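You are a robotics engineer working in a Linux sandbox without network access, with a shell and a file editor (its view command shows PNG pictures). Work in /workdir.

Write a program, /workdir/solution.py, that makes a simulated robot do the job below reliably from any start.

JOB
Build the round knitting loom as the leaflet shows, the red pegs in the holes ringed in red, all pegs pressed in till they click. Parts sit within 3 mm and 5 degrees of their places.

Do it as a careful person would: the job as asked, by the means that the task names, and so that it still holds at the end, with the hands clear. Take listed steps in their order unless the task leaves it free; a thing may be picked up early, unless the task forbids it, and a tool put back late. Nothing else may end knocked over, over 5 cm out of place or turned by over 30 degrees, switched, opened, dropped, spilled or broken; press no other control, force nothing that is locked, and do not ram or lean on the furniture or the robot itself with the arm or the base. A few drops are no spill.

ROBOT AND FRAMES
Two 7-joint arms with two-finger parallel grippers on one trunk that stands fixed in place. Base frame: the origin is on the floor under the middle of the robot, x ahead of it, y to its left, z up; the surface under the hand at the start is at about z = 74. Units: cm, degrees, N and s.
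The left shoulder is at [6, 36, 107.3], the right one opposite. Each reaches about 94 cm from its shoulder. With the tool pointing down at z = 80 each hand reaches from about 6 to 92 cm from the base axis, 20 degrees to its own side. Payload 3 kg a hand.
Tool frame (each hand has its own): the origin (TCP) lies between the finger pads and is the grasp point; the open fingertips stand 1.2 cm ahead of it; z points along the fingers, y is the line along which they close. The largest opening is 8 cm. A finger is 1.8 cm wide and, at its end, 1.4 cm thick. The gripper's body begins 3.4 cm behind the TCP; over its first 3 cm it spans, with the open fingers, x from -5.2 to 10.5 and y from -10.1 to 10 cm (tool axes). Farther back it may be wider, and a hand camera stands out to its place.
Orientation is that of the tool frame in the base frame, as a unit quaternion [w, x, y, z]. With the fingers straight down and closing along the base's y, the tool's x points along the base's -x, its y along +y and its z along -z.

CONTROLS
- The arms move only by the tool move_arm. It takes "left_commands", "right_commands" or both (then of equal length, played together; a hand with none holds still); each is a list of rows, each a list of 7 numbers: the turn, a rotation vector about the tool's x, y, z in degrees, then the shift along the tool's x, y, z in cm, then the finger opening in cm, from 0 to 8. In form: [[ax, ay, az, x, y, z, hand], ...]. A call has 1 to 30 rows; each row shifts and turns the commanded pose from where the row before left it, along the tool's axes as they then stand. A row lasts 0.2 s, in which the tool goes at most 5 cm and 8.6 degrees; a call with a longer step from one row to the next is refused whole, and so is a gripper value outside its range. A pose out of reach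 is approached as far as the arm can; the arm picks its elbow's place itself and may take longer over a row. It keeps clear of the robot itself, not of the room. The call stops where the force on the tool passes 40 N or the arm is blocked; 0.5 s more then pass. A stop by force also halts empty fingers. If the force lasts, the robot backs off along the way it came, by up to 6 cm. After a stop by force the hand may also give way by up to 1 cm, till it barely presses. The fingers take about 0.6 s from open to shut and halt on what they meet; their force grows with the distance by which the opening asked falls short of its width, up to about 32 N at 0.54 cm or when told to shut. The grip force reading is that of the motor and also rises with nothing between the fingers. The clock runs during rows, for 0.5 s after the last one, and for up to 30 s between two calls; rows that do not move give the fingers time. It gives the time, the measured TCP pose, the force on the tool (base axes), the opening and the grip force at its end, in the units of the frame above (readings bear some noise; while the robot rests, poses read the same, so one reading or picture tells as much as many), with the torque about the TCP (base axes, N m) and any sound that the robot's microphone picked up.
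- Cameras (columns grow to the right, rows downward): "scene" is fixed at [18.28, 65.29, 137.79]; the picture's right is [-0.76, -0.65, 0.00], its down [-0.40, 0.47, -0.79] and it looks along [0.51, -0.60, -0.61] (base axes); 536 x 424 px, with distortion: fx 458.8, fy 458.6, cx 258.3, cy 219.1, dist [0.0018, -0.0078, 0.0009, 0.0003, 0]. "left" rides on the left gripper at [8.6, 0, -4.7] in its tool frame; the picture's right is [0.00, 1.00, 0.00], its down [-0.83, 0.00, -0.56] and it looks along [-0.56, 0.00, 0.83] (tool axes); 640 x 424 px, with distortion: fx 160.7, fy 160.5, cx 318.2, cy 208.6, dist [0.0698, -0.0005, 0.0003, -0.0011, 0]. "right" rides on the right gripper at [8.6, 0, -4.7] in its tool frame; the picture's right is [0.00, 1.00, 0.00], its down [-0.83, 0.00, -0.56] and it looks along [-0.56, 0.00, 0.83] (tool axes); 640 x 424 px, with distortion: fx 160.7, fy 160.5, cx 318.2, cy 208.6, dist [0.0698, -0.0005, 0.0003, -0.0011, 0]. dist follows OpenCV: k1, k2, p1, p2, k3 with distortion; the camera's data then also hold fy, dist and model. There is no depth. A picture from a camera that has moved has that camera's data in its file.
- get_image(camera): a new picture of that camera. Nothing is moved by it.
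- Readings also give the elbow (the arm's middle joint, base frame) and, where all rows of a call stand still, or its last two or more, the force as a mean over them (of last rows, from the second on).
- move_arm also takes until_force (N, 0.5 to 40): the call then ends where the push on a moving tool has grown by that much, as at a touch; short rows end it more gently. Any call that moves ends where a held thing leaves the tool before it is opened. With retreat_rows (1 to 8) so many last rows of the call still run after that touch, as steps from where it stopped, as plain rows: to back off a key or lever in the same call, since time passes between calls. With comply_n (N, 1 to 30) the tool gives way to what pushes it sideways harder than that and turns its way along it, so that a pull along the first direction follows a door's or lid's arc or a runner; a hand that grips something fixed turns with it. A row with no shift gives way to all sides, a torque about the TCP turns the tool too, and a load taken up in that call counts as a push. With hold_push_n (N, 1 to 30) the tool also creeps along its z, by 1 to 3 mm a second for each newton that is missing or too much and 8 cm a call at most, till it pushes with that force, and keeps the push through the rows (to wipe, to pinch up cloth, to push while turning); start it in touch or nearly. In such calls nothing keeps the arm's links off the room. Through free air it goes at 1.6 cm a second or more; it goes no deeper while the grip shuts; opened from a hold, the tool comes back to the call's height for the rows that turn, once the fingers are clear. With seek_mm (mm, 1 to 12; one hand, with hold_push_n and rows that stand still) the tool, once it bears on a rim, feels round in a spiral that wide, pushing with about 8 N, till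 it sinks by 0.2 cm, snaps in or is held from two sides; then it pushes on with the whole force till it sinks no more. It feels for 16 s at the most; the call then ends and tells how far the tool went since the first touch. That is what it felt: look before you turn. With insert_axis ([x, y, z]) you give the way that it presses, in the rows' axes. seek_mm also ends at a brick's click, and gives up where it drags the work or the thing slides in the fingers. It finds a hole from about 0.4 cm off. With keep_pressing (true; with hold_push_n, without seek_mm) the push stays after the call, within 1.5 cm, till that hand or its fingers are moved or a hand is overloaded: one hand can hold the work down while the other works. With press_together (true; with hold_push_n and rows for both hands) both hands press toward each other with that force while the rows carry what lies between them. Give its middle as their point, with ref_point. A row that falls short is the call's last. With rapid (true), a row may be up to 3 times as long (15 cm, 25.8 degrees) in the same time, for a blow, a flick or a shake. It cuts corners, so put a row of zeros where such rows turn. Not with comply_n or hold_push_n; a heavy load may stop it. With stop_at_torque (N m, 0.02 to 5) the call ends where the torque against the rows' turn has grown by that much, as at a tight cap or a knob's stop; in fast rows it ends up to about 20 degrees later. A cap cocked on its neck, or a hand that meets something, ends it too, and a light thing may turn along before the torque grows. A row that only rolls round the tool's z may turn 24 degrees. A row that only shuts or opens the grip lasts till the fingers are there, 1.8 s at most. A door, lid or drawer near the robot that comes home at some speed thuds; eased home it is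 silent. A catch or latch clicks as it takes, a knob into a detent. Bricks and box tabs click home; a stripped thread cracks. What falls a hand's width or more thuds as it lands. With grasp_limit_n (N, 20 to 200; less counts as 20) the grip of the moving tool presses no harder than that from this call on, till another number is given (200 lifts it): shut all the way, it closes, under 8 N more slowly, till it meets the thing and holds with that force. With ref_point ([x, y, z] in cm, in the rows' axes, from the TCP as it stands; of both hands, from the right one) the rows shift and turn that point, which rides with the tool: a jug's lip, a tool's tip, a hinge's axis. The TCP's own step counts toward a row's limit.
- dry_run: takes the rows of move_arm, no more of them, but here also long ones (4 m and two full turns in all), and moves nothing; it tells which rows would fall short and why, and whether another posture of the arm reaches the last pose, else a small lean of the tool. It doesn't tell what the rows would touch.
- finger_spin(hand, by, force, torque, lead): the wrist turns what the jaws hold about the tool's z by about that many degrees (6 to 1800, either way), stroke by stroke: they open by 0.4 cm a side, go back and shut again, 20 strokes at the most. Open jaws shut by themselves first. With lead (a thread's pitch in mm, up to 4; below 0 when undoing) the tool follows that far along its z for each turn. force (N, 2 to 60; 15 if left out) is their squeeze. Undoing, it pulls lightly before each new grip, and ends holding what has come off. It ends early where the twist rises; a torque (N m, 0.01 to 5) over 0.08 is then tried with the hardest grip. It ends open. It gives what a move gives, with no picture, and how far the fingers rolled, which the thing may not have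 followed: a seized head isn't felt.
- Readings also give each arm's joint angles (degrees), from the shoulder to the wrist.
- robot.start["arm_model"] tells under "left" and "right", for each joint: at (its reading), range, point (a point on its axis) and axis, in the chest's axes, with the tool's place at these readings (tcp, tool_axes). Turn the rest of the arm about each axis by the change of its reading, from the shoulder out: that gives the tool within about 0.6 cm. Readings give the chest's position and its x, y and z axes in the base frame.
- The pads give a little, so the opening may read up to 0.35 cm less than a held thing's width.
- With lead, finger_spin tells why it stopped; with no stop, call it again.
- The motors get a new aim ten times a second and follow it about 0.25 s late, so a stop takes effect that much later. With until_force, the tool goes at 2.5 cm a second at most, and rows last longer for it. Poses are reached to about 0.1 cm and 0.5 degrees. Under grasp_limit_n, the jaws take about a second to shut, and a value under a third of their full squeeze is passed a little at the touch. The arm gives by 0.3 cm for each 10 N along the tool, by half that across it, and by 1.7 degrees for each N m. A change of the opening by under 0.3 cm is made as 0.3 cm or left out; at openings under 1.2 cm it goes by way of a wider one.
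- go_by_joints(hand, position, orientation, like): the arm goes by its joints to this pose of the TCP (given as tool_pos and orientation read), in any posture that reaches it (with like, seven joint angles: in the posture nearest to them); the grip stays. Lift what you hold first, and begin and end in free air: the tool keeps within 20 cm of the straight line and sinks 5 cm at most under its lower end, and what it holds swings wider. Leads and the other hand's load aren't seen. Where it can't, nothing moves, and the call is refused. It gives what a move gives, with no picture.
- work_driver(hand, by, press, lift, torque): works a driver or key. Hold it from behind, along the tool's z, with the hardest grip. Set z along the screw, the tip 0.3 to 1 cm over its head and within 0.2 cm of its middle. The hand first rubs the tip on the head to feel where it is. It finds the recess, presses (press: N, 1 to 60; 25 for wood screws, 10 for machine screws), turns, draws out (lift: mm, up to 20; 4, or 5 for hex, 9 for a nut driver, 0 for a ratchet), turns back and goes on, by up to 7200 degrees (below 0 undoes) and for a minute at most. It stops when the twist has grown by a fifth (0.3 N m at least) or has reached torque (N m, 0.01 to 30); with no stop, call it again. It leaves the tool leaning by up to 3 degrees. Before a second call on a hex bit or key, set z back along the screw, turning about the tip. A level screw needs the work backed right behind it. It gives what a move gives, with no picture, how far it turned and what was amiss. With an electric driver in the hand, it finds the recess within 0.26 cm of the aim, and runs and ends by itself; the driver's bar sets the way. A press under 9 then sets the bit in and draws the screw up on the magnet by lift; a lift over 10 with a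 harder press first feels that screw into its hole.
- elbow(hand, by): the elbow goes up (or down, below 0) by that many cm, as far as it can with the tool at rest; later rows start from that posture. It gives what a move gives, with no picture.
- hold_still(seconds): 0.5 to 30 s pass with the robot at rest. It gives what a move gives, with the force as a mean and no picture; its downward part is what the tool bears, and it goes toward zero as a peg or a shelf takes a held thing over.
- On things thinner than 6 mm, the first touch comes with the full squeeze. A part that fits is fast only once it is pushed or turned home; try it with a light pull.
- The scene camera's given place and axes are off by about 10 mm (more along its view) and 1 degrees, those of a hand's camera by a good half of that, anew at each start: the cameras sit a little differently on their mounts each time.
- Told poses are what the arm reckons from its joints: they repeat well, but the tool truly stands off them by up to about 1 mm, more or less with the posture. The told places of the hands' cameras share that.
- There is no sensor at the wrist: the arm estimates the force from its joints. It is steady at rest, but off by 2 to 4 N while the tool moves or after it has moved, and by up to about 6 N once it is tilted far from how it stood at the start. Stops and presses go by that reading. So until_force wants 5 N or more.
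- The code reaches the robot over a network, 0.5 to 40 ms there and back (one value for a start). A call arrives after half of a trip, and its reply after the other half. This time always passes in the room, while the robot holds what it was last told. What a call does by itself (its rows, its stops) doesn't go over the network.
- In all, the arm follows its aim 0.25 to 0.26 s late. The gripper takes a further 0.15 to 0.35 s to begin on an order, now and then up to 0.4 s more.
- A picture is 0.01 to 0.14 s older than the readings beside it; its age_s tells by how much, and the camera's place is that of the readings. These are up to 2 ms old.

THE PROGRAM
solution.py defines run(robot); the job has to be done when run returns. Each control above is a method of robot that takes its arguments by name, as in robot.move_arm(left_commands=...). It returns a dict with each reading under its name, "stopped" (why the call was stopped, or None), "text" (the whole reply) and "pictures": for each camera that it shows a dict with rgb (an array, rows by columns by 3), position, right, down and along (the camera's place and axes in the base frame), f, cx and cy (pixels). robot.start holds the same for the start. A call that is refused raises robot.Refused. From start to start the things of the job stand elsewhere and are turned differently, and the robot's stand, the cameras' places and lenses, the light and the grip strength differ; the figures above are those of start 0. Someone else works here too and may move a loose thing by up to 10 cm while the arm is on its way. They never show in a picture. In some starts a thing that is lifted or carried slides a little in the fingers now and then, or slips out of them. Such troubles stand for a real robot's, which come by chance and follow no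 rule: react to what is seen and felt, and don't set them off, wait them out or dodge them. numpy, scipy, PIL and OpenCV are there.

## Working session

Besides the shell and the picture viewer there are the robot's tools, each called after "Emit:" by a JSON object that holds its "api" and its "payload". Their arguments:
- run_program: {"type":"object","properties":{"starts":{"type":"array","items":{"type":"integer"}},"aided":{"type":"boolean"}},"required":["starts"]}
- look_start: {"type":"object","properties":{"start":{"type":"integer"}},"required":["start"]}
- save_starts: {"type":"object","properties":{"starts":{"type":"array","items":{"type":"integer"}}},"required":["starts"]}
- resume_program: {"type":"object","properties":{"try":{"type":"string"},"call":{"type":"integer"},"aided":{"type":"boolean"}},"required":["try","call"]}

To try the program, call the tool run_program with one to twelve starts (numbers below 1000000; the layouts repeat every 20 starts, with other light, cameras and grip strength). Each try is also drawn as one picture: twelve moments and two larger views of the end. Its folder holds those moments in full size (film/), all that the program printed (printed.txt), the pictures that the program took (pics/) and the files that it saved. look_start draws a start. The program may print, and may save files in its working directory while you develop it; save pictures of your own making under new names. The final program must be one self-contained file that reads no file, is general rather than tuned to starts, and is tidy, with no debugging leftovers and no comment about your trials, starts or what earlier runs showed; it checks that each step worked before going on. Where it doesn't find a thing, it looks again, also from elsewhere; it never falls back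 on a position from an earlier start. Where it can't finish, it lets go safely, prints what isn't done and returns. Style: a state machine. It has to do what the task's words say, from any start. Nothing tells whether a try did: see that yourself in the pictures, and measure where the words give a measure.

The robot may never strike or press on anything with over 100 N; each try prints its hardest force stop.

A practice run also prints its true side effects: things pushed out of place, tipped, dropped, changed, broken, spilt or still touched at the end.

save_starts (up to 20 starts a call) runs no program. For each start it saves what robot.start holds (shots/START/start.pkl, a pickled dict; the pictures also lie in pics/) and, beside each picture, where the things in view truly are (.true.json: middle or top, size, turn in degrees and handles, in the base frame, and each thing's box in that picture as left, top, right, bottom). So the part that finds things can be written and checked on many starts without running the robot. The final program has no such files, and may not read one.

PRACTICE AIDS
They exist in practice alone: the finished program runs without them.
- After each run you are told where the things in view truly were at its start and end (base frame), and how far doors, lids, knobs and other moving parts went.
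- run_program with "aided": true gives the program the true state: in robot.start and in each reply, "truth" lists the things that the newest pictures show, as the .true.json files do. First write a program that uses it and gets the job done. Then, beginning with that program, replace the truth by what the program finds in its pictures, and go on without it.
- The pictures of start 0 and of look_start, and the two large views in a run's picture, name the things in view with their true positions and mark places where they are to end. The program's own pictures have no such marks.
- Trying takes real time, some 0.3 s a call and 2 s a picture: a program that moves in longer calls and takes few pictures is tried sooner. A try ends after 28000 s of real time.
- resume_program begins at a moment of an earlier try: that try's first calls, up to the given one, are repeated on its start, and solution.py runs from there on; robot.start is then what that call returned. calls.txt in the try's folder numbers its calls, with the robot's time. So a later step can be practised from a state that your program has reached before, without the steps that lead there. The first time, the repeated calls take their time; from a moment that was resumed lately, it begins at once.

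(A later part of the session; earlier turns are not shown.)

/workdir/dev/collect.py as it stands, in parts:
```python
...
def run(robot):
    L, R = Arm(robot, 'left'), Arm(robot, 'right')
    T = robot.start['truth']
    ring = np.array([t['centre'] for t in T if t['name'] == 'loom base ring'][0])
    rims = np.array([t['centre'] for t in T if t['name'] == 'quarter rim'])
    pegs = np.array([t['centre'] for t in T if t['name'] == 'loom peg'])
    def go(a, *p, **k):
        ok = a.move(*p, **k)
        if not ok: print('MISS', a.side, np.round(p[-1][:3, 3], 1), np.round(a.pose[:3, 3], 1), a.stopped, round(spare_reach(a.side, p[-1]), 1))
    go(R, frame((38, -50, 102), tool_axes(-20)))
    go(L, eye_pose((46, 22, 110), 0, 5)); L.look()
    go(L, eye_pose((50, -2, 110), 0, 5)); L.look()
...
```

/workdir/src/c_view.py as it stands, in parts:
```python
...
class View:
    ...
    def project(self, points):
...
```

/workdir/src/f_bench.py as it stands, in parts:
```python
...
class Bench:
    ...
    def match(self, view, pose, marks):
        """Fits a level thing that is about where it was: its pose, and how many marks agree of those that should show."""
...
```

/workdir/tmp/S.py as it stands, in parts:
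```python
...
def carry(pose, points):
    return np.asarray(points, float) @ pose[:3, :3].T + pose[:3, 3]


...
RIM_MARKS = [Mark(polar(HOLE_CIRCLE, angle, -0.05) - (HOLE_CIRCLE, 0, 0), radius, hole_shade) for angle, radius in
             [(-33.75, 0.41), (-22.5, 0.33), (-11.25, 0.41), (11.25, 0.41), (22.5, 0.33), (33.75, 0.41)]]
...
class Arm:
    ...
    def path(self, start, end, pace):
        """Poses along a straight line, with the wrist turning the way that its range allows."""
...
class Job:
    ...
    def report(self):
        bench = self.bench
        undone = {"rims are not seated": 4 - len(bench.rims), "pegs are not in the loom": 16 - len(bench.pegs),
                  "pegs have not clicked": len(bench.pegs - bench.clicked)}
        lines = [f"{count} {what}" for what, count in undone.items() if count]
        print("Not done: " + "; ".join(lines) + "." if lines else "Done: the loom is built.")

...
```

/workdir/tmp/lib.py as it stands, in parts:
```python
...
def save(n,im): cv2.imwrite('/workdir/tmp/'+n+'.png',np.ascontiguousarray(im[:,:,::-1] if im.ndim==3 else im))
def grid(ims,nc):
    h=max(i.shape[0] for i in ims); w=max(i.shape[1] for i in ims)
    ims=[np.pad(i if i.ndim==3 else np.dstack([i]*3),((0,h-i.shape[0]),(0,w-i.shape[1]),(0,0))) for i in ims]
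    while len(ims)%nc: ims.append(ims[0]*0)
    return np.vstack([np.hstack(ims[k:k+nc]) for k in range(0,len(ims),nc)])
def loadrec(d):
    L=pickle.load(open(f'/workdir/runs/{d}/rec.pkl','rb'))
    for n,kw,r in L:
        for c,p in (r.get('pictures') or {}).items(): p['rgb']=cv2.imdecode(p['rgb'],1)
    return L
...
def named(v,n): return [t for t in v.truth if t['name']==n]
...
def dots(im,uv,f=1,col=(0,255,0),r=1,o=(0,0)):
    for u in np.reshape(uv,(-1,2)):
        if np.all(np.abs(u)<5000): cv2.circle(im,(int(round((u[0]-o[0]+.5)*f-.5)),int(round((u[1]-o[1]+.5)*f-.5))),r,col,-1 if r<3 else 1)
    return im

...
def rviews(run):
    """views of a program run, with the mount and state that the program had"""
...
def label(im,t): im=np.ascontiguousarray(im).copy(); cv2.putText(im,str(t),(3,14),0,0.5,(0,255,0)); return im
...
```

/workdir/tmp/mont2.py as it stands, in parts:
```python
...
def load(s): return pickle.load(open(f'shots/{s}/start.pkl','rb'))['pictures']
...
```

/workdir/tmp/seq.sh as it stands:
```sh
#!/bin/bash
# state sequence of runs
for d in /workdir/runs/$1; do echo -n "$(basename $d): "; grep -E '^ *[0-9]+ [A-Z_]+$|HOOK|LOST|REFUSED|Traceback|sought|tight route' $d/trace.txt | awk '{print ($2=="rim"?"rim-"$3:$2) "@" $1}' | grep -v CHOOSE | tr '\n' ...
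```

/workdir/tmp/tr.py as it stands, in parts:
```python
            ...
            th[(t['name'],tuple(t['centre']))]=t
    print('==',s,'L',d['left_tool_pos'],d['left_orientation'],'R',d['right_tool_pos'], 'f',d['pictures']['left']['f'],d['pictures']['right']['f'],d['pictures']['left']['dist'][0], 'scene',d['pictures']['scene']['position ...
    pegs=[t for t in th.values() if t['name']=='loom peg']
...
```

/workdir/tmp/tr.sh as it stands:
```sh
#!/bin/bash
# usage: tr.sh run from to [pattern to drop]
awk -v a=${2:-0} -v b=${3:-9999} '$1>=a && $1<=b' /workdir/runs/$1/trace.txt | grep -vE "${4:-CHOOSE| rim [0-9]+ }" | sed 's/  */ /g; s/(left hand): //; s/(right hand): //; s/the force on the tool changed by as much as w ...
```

```bash
cd /workdir; tmp/seq.sh '016*' | sed 's/Done: the loom is built/ok/'; grep -h -B6 -A8 'passed\|40' runs/016_start104/trace.txt | grep -B7 -A7 'stopped' | cut -c1-170 | head -40; python - <<'E'
import sys; sys.path.insert(0,'tmp')
from lib import *
L=loadrec('016_start104')
for i,(n,kw,r) in enumerate(L):
    if r.get('stopped'): print(i,r['stopped'][:300],{k:v for k,v in kw.items() if 'commands' not in k})
E
```

```text
016_start100: .. R* rim-sought@34 R* .. P* end  326 ok.
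016_start101: .. R* .. P* end  324 ok.
016_start102: .. R* rim-sought@43 R* PICK_RIM@78 R* .. P* sought@124 P* sought@182 P* end  329 ok.
016_start103: .. R* rim-sought@75 PICK_RIM@78 LAY_RIM@84 LOST@84 FIND_RIMS@86 R* rim-sought@102 SEAT_RIM@103 rim-sought@109 SLIDE_LOOM@112 SLIDE_LOOM@121 FIND_PEGS@121 P* end  351 ok.
016_start104: .. R* rim-sought@34 R* rim-sought@67 R* rim-sought@83 SLIDE_LOOM@86 FIND_PEGS@86 P* end  318 ok.
016_start105: .. R* PICK_RIM@69 FIND_RIMS@71 R* .. P* sought@174 P* sought@329 end  338 ok.
016_start106: .. R* .. P* sought@112 P* end  315 ok.
016_start107: .. R* PICK_RIM@78 LAY_RIM@84 R* .. P* sought@143 P* end  349 ok.
016_start108: .. R* .. P* sought@164 P* sought@179 P* end  326 ok.
016_start109: .. R* rim-sought@59 R* PICK_RIM@78 LAY_RIM@84 R* .. P* sought@325 P* end  348 ok.
016_start110: .. R* LOST@30 FIND_RIMS@32 R* PICK_RIM@86 R* .. P* sought@132 P* end  337 ok.
016_start111: .. R* rim-sought@34 R* rim-sought@81 SLIDE_LOOM@84 SLIDE_LOOM@93 FIND_PEGS@93 P* end  323 ok.
  49    follow 7 / 8 [54.61 12.68 75.68] -11.1
  50    rim height -0.06 [-0.1  1.2  5.8] [ 0.   -0.06]
--
  79    held rim 6 [0.0, 0.01, -0.02, 0.15, -0.59, -0.38]
  79    follow 12 / 15 [54.74 12.57 75.68] -10.8
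  81    held rim 6 [-0.01, 0.01, -0.01, 0.05, -0.48, -0.04]
  81    follow 5 / 7 [54.72 12.58 75.61] -11.1
  82    stopped left row 16 (left hand): the force on the tool changed by as much as  [46.32 12.59 78.04] [-0.5 -0.4  0. ] 3.82
  82    rim height 0.89 [-0.5 -0.4  0. ] [-0.04  0.03]
  83    stopped left row 3 (left hand): the force on the tool passed its limit at 40  [46.83 13.13 77.02] [0.6 0.7 1.6] 3.84
  83    rim sought -0.13 [0.6 0.7 1.6] [-0.48 -0.6 ]
  86    follow 22 / 23 [55.28 12.81 75.66] -12.2
  86    rim seated 6 [-0.01  0.   -0.04] 0.04
  86 CHOOSE
  86 SLIDE_LOOM
  86    site pegs [55.3 12.8 75.7] trouble [0. 0. 0. 0.] True
  86 CHOOSE
33 stopped in row 17 (left hand): the force on the tool changed by as much as was asked; the commanded pose now lies on the row's line, as far along as the tool got {'until_force': 18}
66 stopped in row 16 (left hand): the force on the tool changed by as much as was asked; the commanded pose now lies on the row's line, as far along as the tool got {'until_force': 18}
67 stopped in row 3 (left hand): it sank and bears again, or is held from two sides; the commanded pose is now the measured one {'hold_push_n': 8, 'seek_mm': 5, 'insert_axis': [0.002804928431310764, -0.012336083243553614, 0.9999199735112321]}
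82 stopped in row 16 (left hand): the force on the tool changed by as much as was asked; the commanded pose now lies on the row's line, as far along as the tool got {'until_force': 18}
83 stopped in row 3 (left hand): the force on the tool passed its limit at 40 N (the readings are from after the stop); the commanded pose is now the measured one {'hold_push_n': 8, 'seek_mm': 5, 'insert_axis': [0.006885951798337411, -0.032561772067595515, 0.9994460038779726]}
```

```bash
cd /workdir; python - <<'E'
import sys; sys.path.insert(0,'tmp')
from lib import *
import re
for d in sorted(glob.glob('/workdir/runs/016*')):
    L=pickle.load(open(d+'/rec.pkl','rb'))
    for i,(n,kw,r) in enumerate(L):
        if 'seek_mm' in kw and 'left_commands' in kw:
            p=L[i-1][2]; ring=lambda q:[(t['centre'][:2],t['yaw']) for t in q['truth'] if t['name']=='loom base ring']
            extra=[l for l in r['text'].splitlines() if not re.match(r'(left_|right_|t:|chest|truth)',l)]
            print(d[-3:],i,round(r['t']-p['t'],1),p['left_tool_pos'][2],np.round(np.array(r['left_tool_pos'])-p['left_tool_pos'],2),ring(p),ring(r),' '.join(extra)[:210].replace('stopped in row 3 (left hand): ',''))
E
tmp/tr.sh 016_start103 70 112 | grep -v 'follow\|plan' | head -50; tmp/tr.sh 016_start110 22 32
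```

```text
100 34 4.9 78.29 [-0.27 -0.14 -1.21] [([66.0, 5.8], -121.0)] [([66.0, 5.8], -121.0)] left joints allow a turn about the tool's z of: [320.0, -40.0] the left tool went since the first touch: [-0.23, -0.11, -1.17] it sank and bears again, or is held from two sides; t
102 43 17.1 77.87 [ 0.11 -0.4  -0.36] [([61.6, -0.5], -4.0)] [([61.7, -0.9], -4.0)] left joints allow a turn about the tool's z of: [170.0, -200.0] the left tool went since the first touch: [0.11, -0.42, -0.35]
103 75 2.6 78.23 [-0.06  0.07 -0.84] [([65.2, 4.8], -12.0)] [([65.2, 4.9], -12.0)] left joints allow a turn about the tool's z of: [80.0, -300.0] the left tool went since the first touch: [-0.07, 0.11, -0.84] it sank and bears again, or is held from two sides; th
103 102 15.2 78.95 [ 0.49  0.57 -0.94] [([65.2, 4.9], -12.0)] [([65.2, 4.9], -12.0)] left joints allow a turn about the tool's z of: [130.0, -260.0] the left tool went since the first touch: [0.37, 0.63, -0.89] it sank and bears again, or is held from two sides; th
103 109 6.7 78.97 [ 0.34  0.37 -1.14] [([65.3, 4.8], -11.0)] [([65.2, 4.8], -11.0)] left joints allow a turn about the tool's z of: [130.0, -260.0] the left tool went since the first touch: [0.34, 0.37, -1.1] it sank and bears again, or is held from two sides; the
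104 34 16.9 77.77 [ 0.04 -0.59 -0.39] [([54.6, 13.0], -9.0)] [([54.7, 12.7], -11.0)] left joints allow a turn about the tool's z of: [170.0, -230.0] the left tool went since the first touch: [0.04, -0.59, -0.41]
104 67 2.8 78.51 [-0.11  0.03 -0.95] [([54.7, 12.6], -11.0)] [([54.7, 12.6], -11.0)] left joints allow a turn about the tool's z of: [270.0, -130.0] the left tool went since the first touch: [-0.11, 0.02, -0.96] it sank and bears again, or is held from two sides; t
104 83 14.7 78.04 [ 0.51  0.54 -1.02] [([54.8, 12.6], -10.0)] [([55.3, 12.9], -12.0)] left joints allow a turn about the tool's z of: [190.0, -230.0] the left tool went since the first touch: [0.5, 0.59, -0.2] stops so far: 1, the hardest at 40 N the force on the to
109 59 2.8 77.93 [-0.08  0.05 -0.99] [([64.8, 6.9], -86.0)] [([64.7, 6.9], -86.0)] left joints allow a turn about the tool's z of: [270.0, -100.0] the left tool went since the first touch: [-0.11, 0.06, -0.95] it sank and bears again, or is held from two sides; t
111 34 2.7 78.09 [-0.06  0.21 -0.94] [([66.3, 5.1], 28.0)] [([66.3, 5.3], 28.0)] left joints allow a turn about the tool's z of: [290.0, -70.0] the left tool went since the first touch: [-0.11, 0.14, -0.95] it sank and bears again, or is held from two sides; th
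111 81 4.1 78.56 [ 0.    0.22 -1.22] [([66.3, 5.3], 28.0)] [([66.3, 5.3], 28.0)] left joints allow a turn about the tool's z of: [40.0, -340.0] the left tool went since the first touch: [-0.02, 0.22, -1.21] it sank and bears again, or is held from two sides; th
 74 stopped left row 18 the force on the tool changed by as much as [63.34 -3.39 78.23] [ 1.8 0.3 -2.3] 3.85
 74 rim height 0.87 [ 1.8 0.3 -2.3] [ 0.07 -0.03]
 75 stopped left row 3 it sank and bears again, or is held from two [63.28 -3.32 77.39] [ 0.7 -0.9 0.3] 3.85
 75 rim sought 0.03 [ 0.7 -0.9 0.3] [ 0.01 -0.1 ]
 78 rim seated 6 [ 0.01 0.02 -0.06] 0.11
 78 PICK_RIM
 80 rim at 6 [88.75 33.72 76.78] [0. 0. 1.] 0 grip 7.6000000000000005 [-1.5 -4.7 0.6] [ 20. -13. 0.]
 83 gripped 3.82 [ 0.1 -0.4 -0.7] [-0.07 0.09 -0.04]
 84 stopped left row 4 the held thing left the tool; the commanded p [87.16 29.13 80.21] [ 1.7 -0.8 -1.8] 0.0
 84 LAY_RIM
 84 LOST
 86 FIND_RIMS
 90 PICK_RIM
 92 rim at 6 [88.25 33.07 77.18] [0.01 0.03 1. ] -2 grip 4.8 [-1. -4. 0.1] [14. -8. 0.]
 95 gripped 3.82 [ 1.4 -1.9 -2.4] [ 0.03 -0.03 -0.07]
 96 SEAT_RIM
 101 stopped left row 14 the force on the tool changed by as much as [58.67 10.29 78.95] [ 1.6 -1. -2.2] 3.82
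 101 rim height 1.55 [ 1.6 -1. -2.2] [0.07 0.01]
 102 stopped left row 3 it sank and bears again, or is held from two [59.16 10.86 78.01] [ 3.1 0. -0.7] 3.82
 102 rim sought 0.7 [ 3.1 0. -0.7] [-0.24 -0.66]
 103 SEAT_RIM
 108 stopped left row 16 the force on the tool changed by as much as [58.76 10.22 78.97] [ 1.4 -0.7 -1.5] 3.82
 108 rim height 1.33 [ 1.4 -0.7 -1.5] [-0.05 -0.03]
 109 stopped left row 3 it sank and bears again, or is held from two [59.1 10.59 77.83] [ 2. 0.1 -0.8] 3.82
 109 rim sought 0.2 [ 2. 0.1 -0.8] [-0.31 -0.46]
 112 rim seated 6 [ 0. -0.03 0. ] 0.04
 112 SLIDE_LOOM
 112 site pegs [65.3 1.3 75.7] trouble [1.8 0. 1.8 0. ] True
 23 rim at 6 [54.33 41.76 76.75] [-0.02 -0.01 1. ] 2 grip 0.0 [-0. 0. -0.1] [ 0. -0. 0.]
 26 gripped 3.89 [0.1 0.6 0.7] [ 0.01 -0.06 -0.02]
 28 SEAT_RIM
 29 stopped left row 7 the held thing left the tool; the commanded p [59.75 17.47 83.39] [-1.1 1.5 -1.2] 0.0
 29 travel missed [63.8 -0.8 86.2] [59.8 17.5 83.4]
 30 LOST
 32 FIND_RIMS
```

```bash
cd /workdir; grep -E 'held rim|follow' runs/016_start103/trace.txt | awk '$1>=96 && $1<=110' | cut -c1-100; python - <<'E'
import sys; sys.path.insert(0,'tmp')
from lib import *
V=rviews('016_start103'); ims=[]
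for k in (80,92,98,100):
    v=V[k]; im=v.rgb.copy()
    if v.st['load']:
        dots(im,v.project(carry(v.tool@v.st['in_hand'],[m.place for m in RIM_MARKS])),1,(0,255,0),1)
    ims.append(label(im,k))
    print(k,[(t['centre'],t['yaw'],t['tilt']) for t in named(v,'quarter rim')][-1])
save('o',grid(ims,2))
E
```

```text
  98    held rim 2 [-0.17, 0.07, 0.41, 9.5, -0.5, -1.21]
  98    follow 16 / 18 [65.24  4.88 75.69] -11.8
 100    held rim 2 [-0.82, 0.15, -0.36, -3.95, 1.29, 10.76]
 100    follow 3 / 3 [65.35  4.88 75.64] -11.0
 105    held rim 4 [-0.13, -0.09, 0.11, 3.7, -0.51, 2.05]
 105    follow 16 / 18 [65.24  4.89 75.69] -11.7
 107    held rim 4 [-0.01, -0.01, -0.35, -3.72, 1.26, -0.16]
 107    follow 3 / 3 [65.29  4.87 75.68] -11.4
80 ([87.8, 33.7, 76.0], -90.0, 0)
92 ([87.4, 33.6, 76.0], -91.0, 0)
98 ([57.2, 6.1, 84.9], 81.0, 3)
100 ([57.1, 6.0, 79.1], 81.0, 3)
```

View /workdir/tmp/o.png

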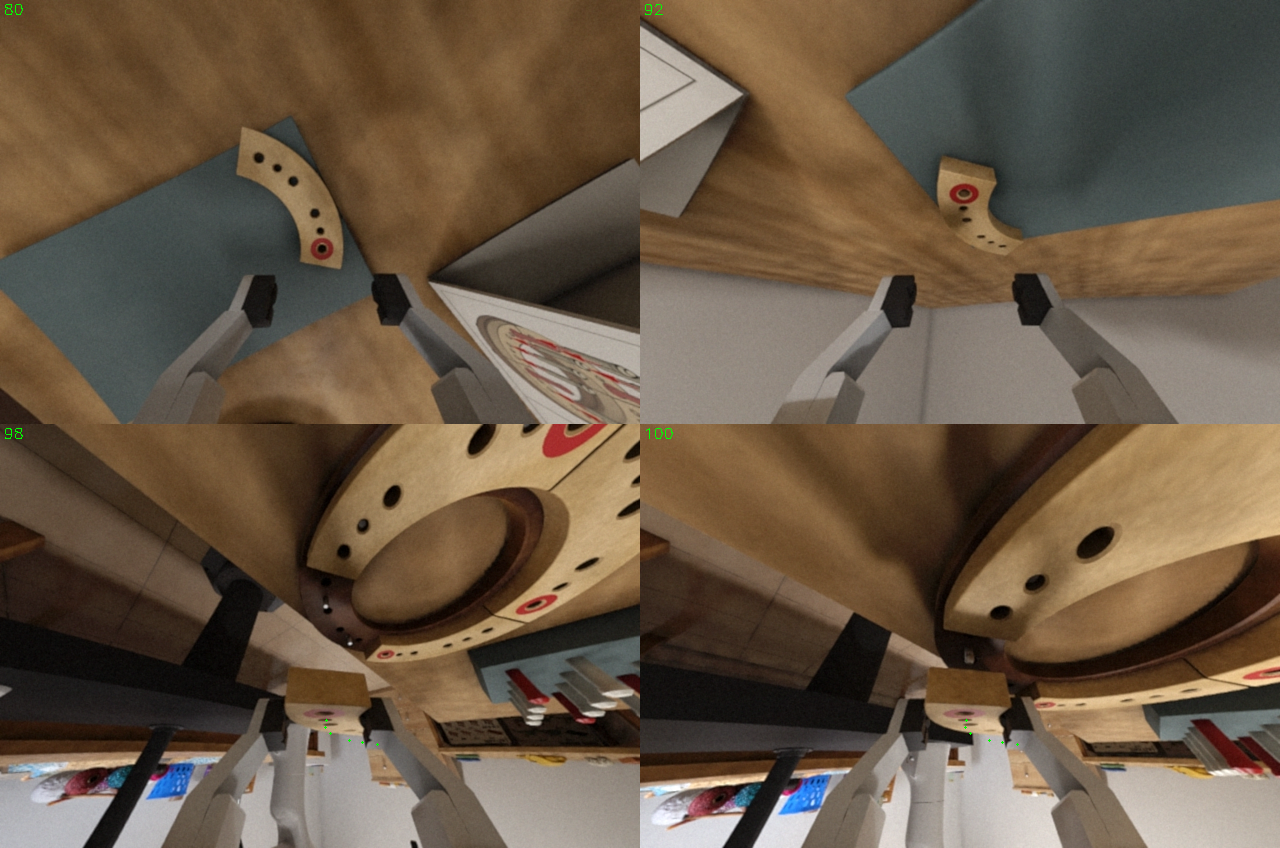

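```bash
cd /workdir && ls && wc -l src/*.py && cat dev/build.sh
```

```text
__pycache__
dev
pics
runs
shots
solution.py
src
src_v1
start0
tmp
   57 src/a_head.py
  100 src/b_geom.py
   67 src/c_view.py
  122 src/d1_marks.py
  156 src/d2_things.py
   84 src/d3_pegs.py
  138 src/e_arm.py
  238 src/f_bench.py
  203 src/g_plan.py
  557 src/h_job.py
 1722 total
#!/bin/bash
cd /workdir
if [ "$1" = final ]; then cat src/*.py | grep -v '  #D$' > solution.py
elif [ "$1" = drop ]; then (cat src/*.py dev/rec.py; echo "DROP_RIMS, DROP_PEGS = $2, $3"; cat dev/hook.py) > solution.py
else cat src/*.py dev/rec.py > solution.py; fi
python -m py_compile solution.py && wc -l solution.py
```

```bash
cd /workdir && cat src/a_head.py src/g_plan.py
```

```text
"""Builds the round knitting loom: base ring, four quarter rims, red pegs, white pegs.

Units are cm, degrees and N. Poses are 4x4 matrices in the robot's base frame.
"""
import collections
import enum
import itertools
import math

import cv2
import numpy as np
from scipy import ndimage
from scipy.optimize import least_squares
from scipy.spatial.transform import Rotation

# The table and what stands on it.
TABLE_Z = 74.0
MAT_Z = TABLE_Z + 1.2
MAT_HALF = (14.5, 9.5)
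HOLDER_Z = TABLE_Z + 3.1
HOLDER_HALF = (9.7, 9.7)
HOLDER_PITCH = 4.8
HOLDER_PEG_TOP = TABLE_Z + 7.2
LEAFLET_HALF_WIDTH = 21.0
LEAFLET_LEAN = 25.0

# The kit.
RING_Z = TABLE_Z + 1.7
RING_RADII = (6.0, 10.8)
RIM_RADII = (6.6, 10.4)
RIM_HEIGHT = 1.6
RIM_HALF_ANGLE = 44.3
HOLE_CIRCLE = 8.5
HOLE_ANGLES = -33.75 + 22.5 * np.arange(16)
PEG_LENGTH = 6.5
PEG_STEM = 2.4
HEAD_DEPTH = 0.28
SEATED_PEG_TOP = TABLE_Z + 7.4

# The robot.
SHOULDER = {"left": np.array([6.0, 36.0, 107.3]), "right": np.array([6.0, -36.0, 107.3])}
TWIST_RANGE = {"left": (-209.0, 119.0), "right": (-119.0, 209.0)}
ARM_LENGTH = 71.9
FLAT_REACH = 78.6
WRIST_ALONG, WRIST_ASIDE = 20.7, 8.8
CAMERA_PLACE = np.array([8.56, 0.0, -4.67])
CAMERA_TILT = 34.2
UP = np.array([0.0, 0.0, 1.0])
POINT_DOWN = np.diag([-1.0, 1.0, -1.0])
STILL = (0.0,) * 6

# How the work is done.
PEG_GRIP_DEPTH = 2.0
PEG_HOVER = 7.5
PATIENCE = 8




# ---------------------------------------------------------------- planning

def viewpoint(arm, relief, target, height, back, turned=0.0):
    """A pose that puts the camera above a target and behind it, as near as the arm can."""
    hand, heading = hand_points(arm.opening), bearing(target - SHOULDER[arm.side])
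    options = itertools.product(range(0, 37, 2), (0, 20, -20, 40, -40), (0, 5, 10))
    for farther, swerve, higher in sorted(options, key=lambda option: option[0] + abs(option[1]) / 4 + option[2]):
        yaw = heading + turned + swerve
        axes = tool_axes(yaw, CAMERA_TILT - 8 - math.degrees(math.atan2(back + farther, height + higher)))
        pose = frame(target + polar(-back - farther, yaw, height + higher) - axes @ CAMERA_PLACE, axes)
        if arm.reaches(pose, 1.5) and relief.clearance(pose, hand) > 2.5:
            return pose
    return None


def route(arm, relief, goal, points):
    """Poses that lead the hand up, across and down to a goal, within reach and without touching anything."""
    def raised(pose, z, back=0.0):
        return shifted(pose, (-back, 0, max(z - pose[2, 3], 0)))

    best = (-np.inf, None)
    for back, lift in sorted(itertools.product((0, 8, 16), range(0, 23, 2)), key=sum):
        z = min(arm.aim[2, 3], goal[2, 3]) + lift
        corners = [raised(arm.aim, z), raised(arm.aim, z, back), raised(goal, z, back), raised(goal, z)]
        room = min(min(relief.clearance(pose, points), spare_reach(arm.side, pose) + 0.3)
                   for start, end in zip(corners, corners[1:]) for pose in arm.path(start, end, 1.0))
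        best = max(best, (room, corners + [goal]), key=lambda entry: entry[0])
        if room > 0.6:
            break
    if best[0] <= 0.6: print('   tight route', round(best[0], 2))  #D
    poses = [arm.aim] + best[1]
    return [pose for before, pose in zip(poses, poses[1:]) if not np.allclose(before, pose)] or [goal]


def loom_site(bench):
    """The nearest place for the loom at which the arms can work on it, or None if it is at one."""
    centre = bench.loom[:3, 3]
    sites = centre + square_grid(24, 0.5).reshape(-1, 3)
    relief = bench.relief(loom=False)
    stretch = {side: norm((sites - shoulder)[:, :2]) + HOLE_CIRCLE - FLAT_REACH for side, shoulder in SHOULDER.items()}
    needs = {"rims": [stretch["left"], 20.3 - relief.room(sites, RING_Z + 4.0)],
             "pegs": [stretch["right"], 20.3 - relief.room(sites, SEATED_PEG_TOP + 0.8)]}
    trouble = sum(np.maximum(lack, 0) for lack in needs[bench.phase()])
    later = sum(np.maximum(lack, 0) for lack in needs["pegs"])
    fits = (relief.room(sites, TABLE_Z + 0.5) > RING_RADII[1] + 2.0) & (sites[:, 0] > bench.edge + RING_RADII[1] + 0.5)
    way = relief.room(centre + np.linspace(0, 1, 12)[:, None, None] * (sites - centre), TABLE_Z + 0.5)
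    fits &= way.min(0) >= min(RING_RADII[1] + 0.5, way[0, 0] - 0.2)
    cost = 30 * trouble + 4 * later + norm(sites - centre) + 1e3 * ~fits
    best, here = cost.argmin(), len(sites) // 2
    gain = trouble[here] - trouble[best] if fits[best] else 0.0
    print('   site', bench.phase(), np.round(sites[best], 1), 'trouble', np.round([trouble[here], trouble[best], later[here], later[best]], 1), fits[best])  #D
    return sites[best] if gain > 0.5 else None


def plan_slide(arm, bench, site):
    """A grip across the ring's wall that is free and in reach all along the way to a site."""
    around, hand, way = bench.relief(loom=False), hand_points(RING.opening), site - bench.loom[:3, 3]
    options = []
    for angle, flip, lean in itertools.product(range(0, 360, 15), (90, -90), (0, 12, -12)):
        pose = frame(bench.loom[:3, 3] + polar(np.mean(RING_RADII), angle, 0.15), tool_axes(angle + flip, lean))
        poses = [shifted(pose, share * way) for share in np.linspace(0, 1, 8)]
        if all(arm.reaches(pose) and around.clearance(pose, hand) > 0.2 for pose in poses):
            ahead = polar(1.0, angle) @ way / norm(way)
            options.append((abs(lean) / 10 - ahead + abs(twist_of(arm.side, pose)) / 200, pose))
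    return min(options, key=lambda option: option[0])[1] if options else None


RimGrip = collections.namedtuple("RimGrip", "cost first settled")


def rim_grips():
    """Ways to hold a rim across its wall, the plainest first, as tool poses in the rim's frame.

    The fingers shut at the first pose, which may be rolled; the rim then settles squarely between them.
    """
    options = itertools.product((0, 10, -10, 20, -20, 28, -28, 34, -34), (90, -90), range(-40, 41, 8),
                                (0, 7, -7, 13, -13), (0.0, 0.4))
    grips = []
    for along, flip, lean, roll, shallow in options:
        z = 0.3 + shallow - RIM_HEIGHT + 1.2 * math.cos(math.radians(lean)) + 0.9 * abs(math.sin(math.radians(lean)))
        place = polar(HOLE_CIRCLE - 0.03, along, z + abs(roll) * 0.03) - (HOLE_CIRCLE, 0, 0)
        settled = frame(place, tool_axes(along + flip, lean))
        cost = abs(along) / 10 + abs(lean) / 8 + abs(roll) / 2 + 3 * shallow
        grips.append(RimGrip(cost, nudged(settled, (0, 0, 0, roll, 0, 0)), settled))
    return sorted(grips, key=lambda grip: grip.cost)


def can_work(arm, relief, pose, hand):
    """Whether the hand gets to a pose from above, and away again.

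    An empty hand plans with some slack, since a part never sits in the fingers quite as planned.
    """
    slack = 0.4 if arm.part else 0.0
    poses = [shifted(pose, rise * UP) for rise in (0.0, 2.0, 5.0)]
    return (all(arm.reaches(pose, 0.8 - slack) for pose in poses)
            and all(relief.clearance(pose, hand) > 0.1 - slack for pose in poses))


def plan_quarter(arm, bench, relief, grip):
    """The farthest free quarter on which a rim can be seated by a grip, or None."""
    quarters = sorted(set(range(4)) - bench.rims, key=lambda quarter: -bench.seat(quarter)[0, 3])
    hand = hand_points(RIM.opening)
    return next((quarter for quarter in quarters if can_work(arm, relief, bench.seat(quarter) @ grip, hand)), None)


def plan_rim(arm, bench):
    """Which rim to take next and by which of the grips, or None; best is a grip that also seats it."""
    hand, relief, grips = hand_points(RIM.opening), bench.relief(), rim_grips()
    lowest, plan = np.inf, None
    on_loom = [rim for rim in bench.loose_rims if norm((rim - bench.loom)[:2, 3]) < 15 and rim[2, 3] > RING_Z + 0.6]
    rims = sorted(on_loom or bench.loose_rims, key=lambda rim: norm(rim[:3, 3] - SHOULDER[arm.side]))
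    for order, rim in enumerate(rims):
        around = bench.relief(but=rim)
        for grip in itertools.takewhile(lambda grip: grip.cost + order / 2 < lowest, grips):
            if can_work(arm, around, rim @ grip.first, hand):
                quarter = plan_quarter(arm, bench, relief, grip.settled)
                onward = 20 if quarter is None else abs(twist_of(arm.side, bench.seat(quarter) @ grip.settled)
                                                        - twist_of(arm.side, rim @ grip.first)) / 300
                if grip.cost + order / 2 + onward < lowest:
                    lowest, plan = grip.cost + order / 2 + onward, (rim, grip)
    print('   plan rim', round(lowest, 1))  #D
    return plan


def plan_rim_rest(arm, bench):
    """A free place on the mat at which the rim in the hand can be laid down, or None."""
    relief, hand = bench.relief(), hand_points(RIM.opening)
    footprint = np.vstack([RIM_TOP + (x, 0, -RIM_HEIGHT) for x in (-2.6, 0, 2.6)])
    sites = carry(bench.mat, sheet((-7, 9), (-2, 2), 2.0, RIM_HEIGHT))
    for yaw, site in itertools.product((0, 180, 30, -30, 150, -150, 60, -60, 120, -120, 90, -90), sites):
        rim = level(*site, bearing(bench.mat[:, 0]) + yaw)
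        if relief.clearance(rim, footprint) > -0.1 and can_work(arm, relief, arm.carrying(rim), hand):
            return rim
    return None


def peg_yaws(arm, relief, top, grip, carrying):
    """The yaws at which the hand can work on an upright peg, each with a cost.

    A peg that is to be taken should be in sight; one that is carried should have no other behind its tip.
    """
    hand, wide = hand_points(PEG.opening), hand_points(PEG.opening + 1.0)
    beside_tip = [(0, y, -depth) for y in (-0.9, -0.4, 0.4, 0.9) for depth in (4.5, 5.5, 6.5, 7.3)]
    costs = {}
    for yaw in range(0, 360, 10):
        peg = level(*top[:3, 3], yaw)
        if not can_work(arm, relief, peg @ grip, hand):
            continue
        raised = shifted(peg, PEG_HOVER * UP)
        eye = carry(raised @ grip, CAMERA_PLACE)
        if carrying:
            behind = [eye + ray * (peg[2, 3] - 4.0 - eye[2]) / ray[2] for ray in carry(raised, beside_tip) - eye]
            hidden = 3 * np.mean([not relief.in_sight(eye, point) for point in behind]) ** 0.5
        else:
            hidden = 2 * (not relief.in_sight(eye, peg[:3, 3]))
        twist = abs(twist_of(arm.side, peg @ grip) - twist_of(arm.side, arm.pose))
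        cramped = int(relief.clearance(peg @ grip, wide) < 0.1) + int(spare_twist(arm.side, peg @ grip) < 25)
        costs[yaw] = hidden + cramped + twist / 200
    return costs


def plan_peg(arm, bench, colour):
    """Which peg of the holder to take, at which yaw and by which grip, so that it also goes into its hole."""
    places = sorted((place for place in bench.stock if bench.stock[place] == colour),
                    key=lambda place: norm(bench.in_holder(place)[:3, 3] - SHOULDER[arm.side]))
    for lean in (0, 5, 9, 14, 20, 26):
        grip = frame(-PEG_GRIP_DEPTH * UP, tool_axes(0, lean))
        if peg_yaws(arm, bench.relief(), bench.in_loom(bench.next_hole(colour)), grip, True):
            for place in places:
                yaws = peg_yaws(arm, bench.relief(but_place=place), bench.in_holder(place), grip, False)
                if yaws:
                    print('   plan peg', colour, place, lean, min(yaws, key=yaws.get))  #D
                    return place, min(yaws, key=yaws.get), grip
    return None


def plan_stow(arm, bench, grip):
    """An empty place of the holder and a yaw at which a peg can be stood in it by a grip, or None."""
    relief, hand = bench.relief(), hand_points(PEG.opening)
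    options = []
    for place, yaw in itertools.product(set(range(16)) - set(bench.stock), range(0, 360, 10)):
        pose = bench.in_holder(place, yaw) @ grip
        if can_work(arm, relief, pose, hand):
            ahead = (pose[:3, 3] - SHOULDER[arm.side]) * (1, 1, 0)
            outward = pose[:3, 2] @ ahead / norm(ahead)
            options.append((abs(twist_of(arm.side, pose)) / 400 - outward, place, yaw))
    return min(options)[1:] if options else None


def plan_stray(arm, bench, stray):
    """A grip on a fallen peg by which it can also be stood in the holder, or None."""
    relief, hand = bench.relief(but=stray), hand_points(PEG.opening)
    options = itertools.product((0, 20, 35, 50, 60, 70, 78), range(-90, 91, 15), (2.2, 1.7, 3.0), (0.0, 0.25))
    for lean, roll, depth, shallow in sorted(options, key=lambda o: o[0] / 20 + abs(o[1]) / 15 + abs(o[2] - 2.2) + 4 * o[3]):
        out = (0.8 + shallow) * math.sin(math.radians(lean))
        grip = level(0, 0, -depth, roll) @ frame((out, 0, 0), tool_axes(0, lean))
        pose = stray.pose @ grip
        if pose[2, 2] < -0.7 and can_work(arm, relief, pose, hand) and plan_stow(arm, bench, grip):
            print('   plan stray', arm.side, lean, roll, depth, shallow)  #D
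            return grip
    return None
```

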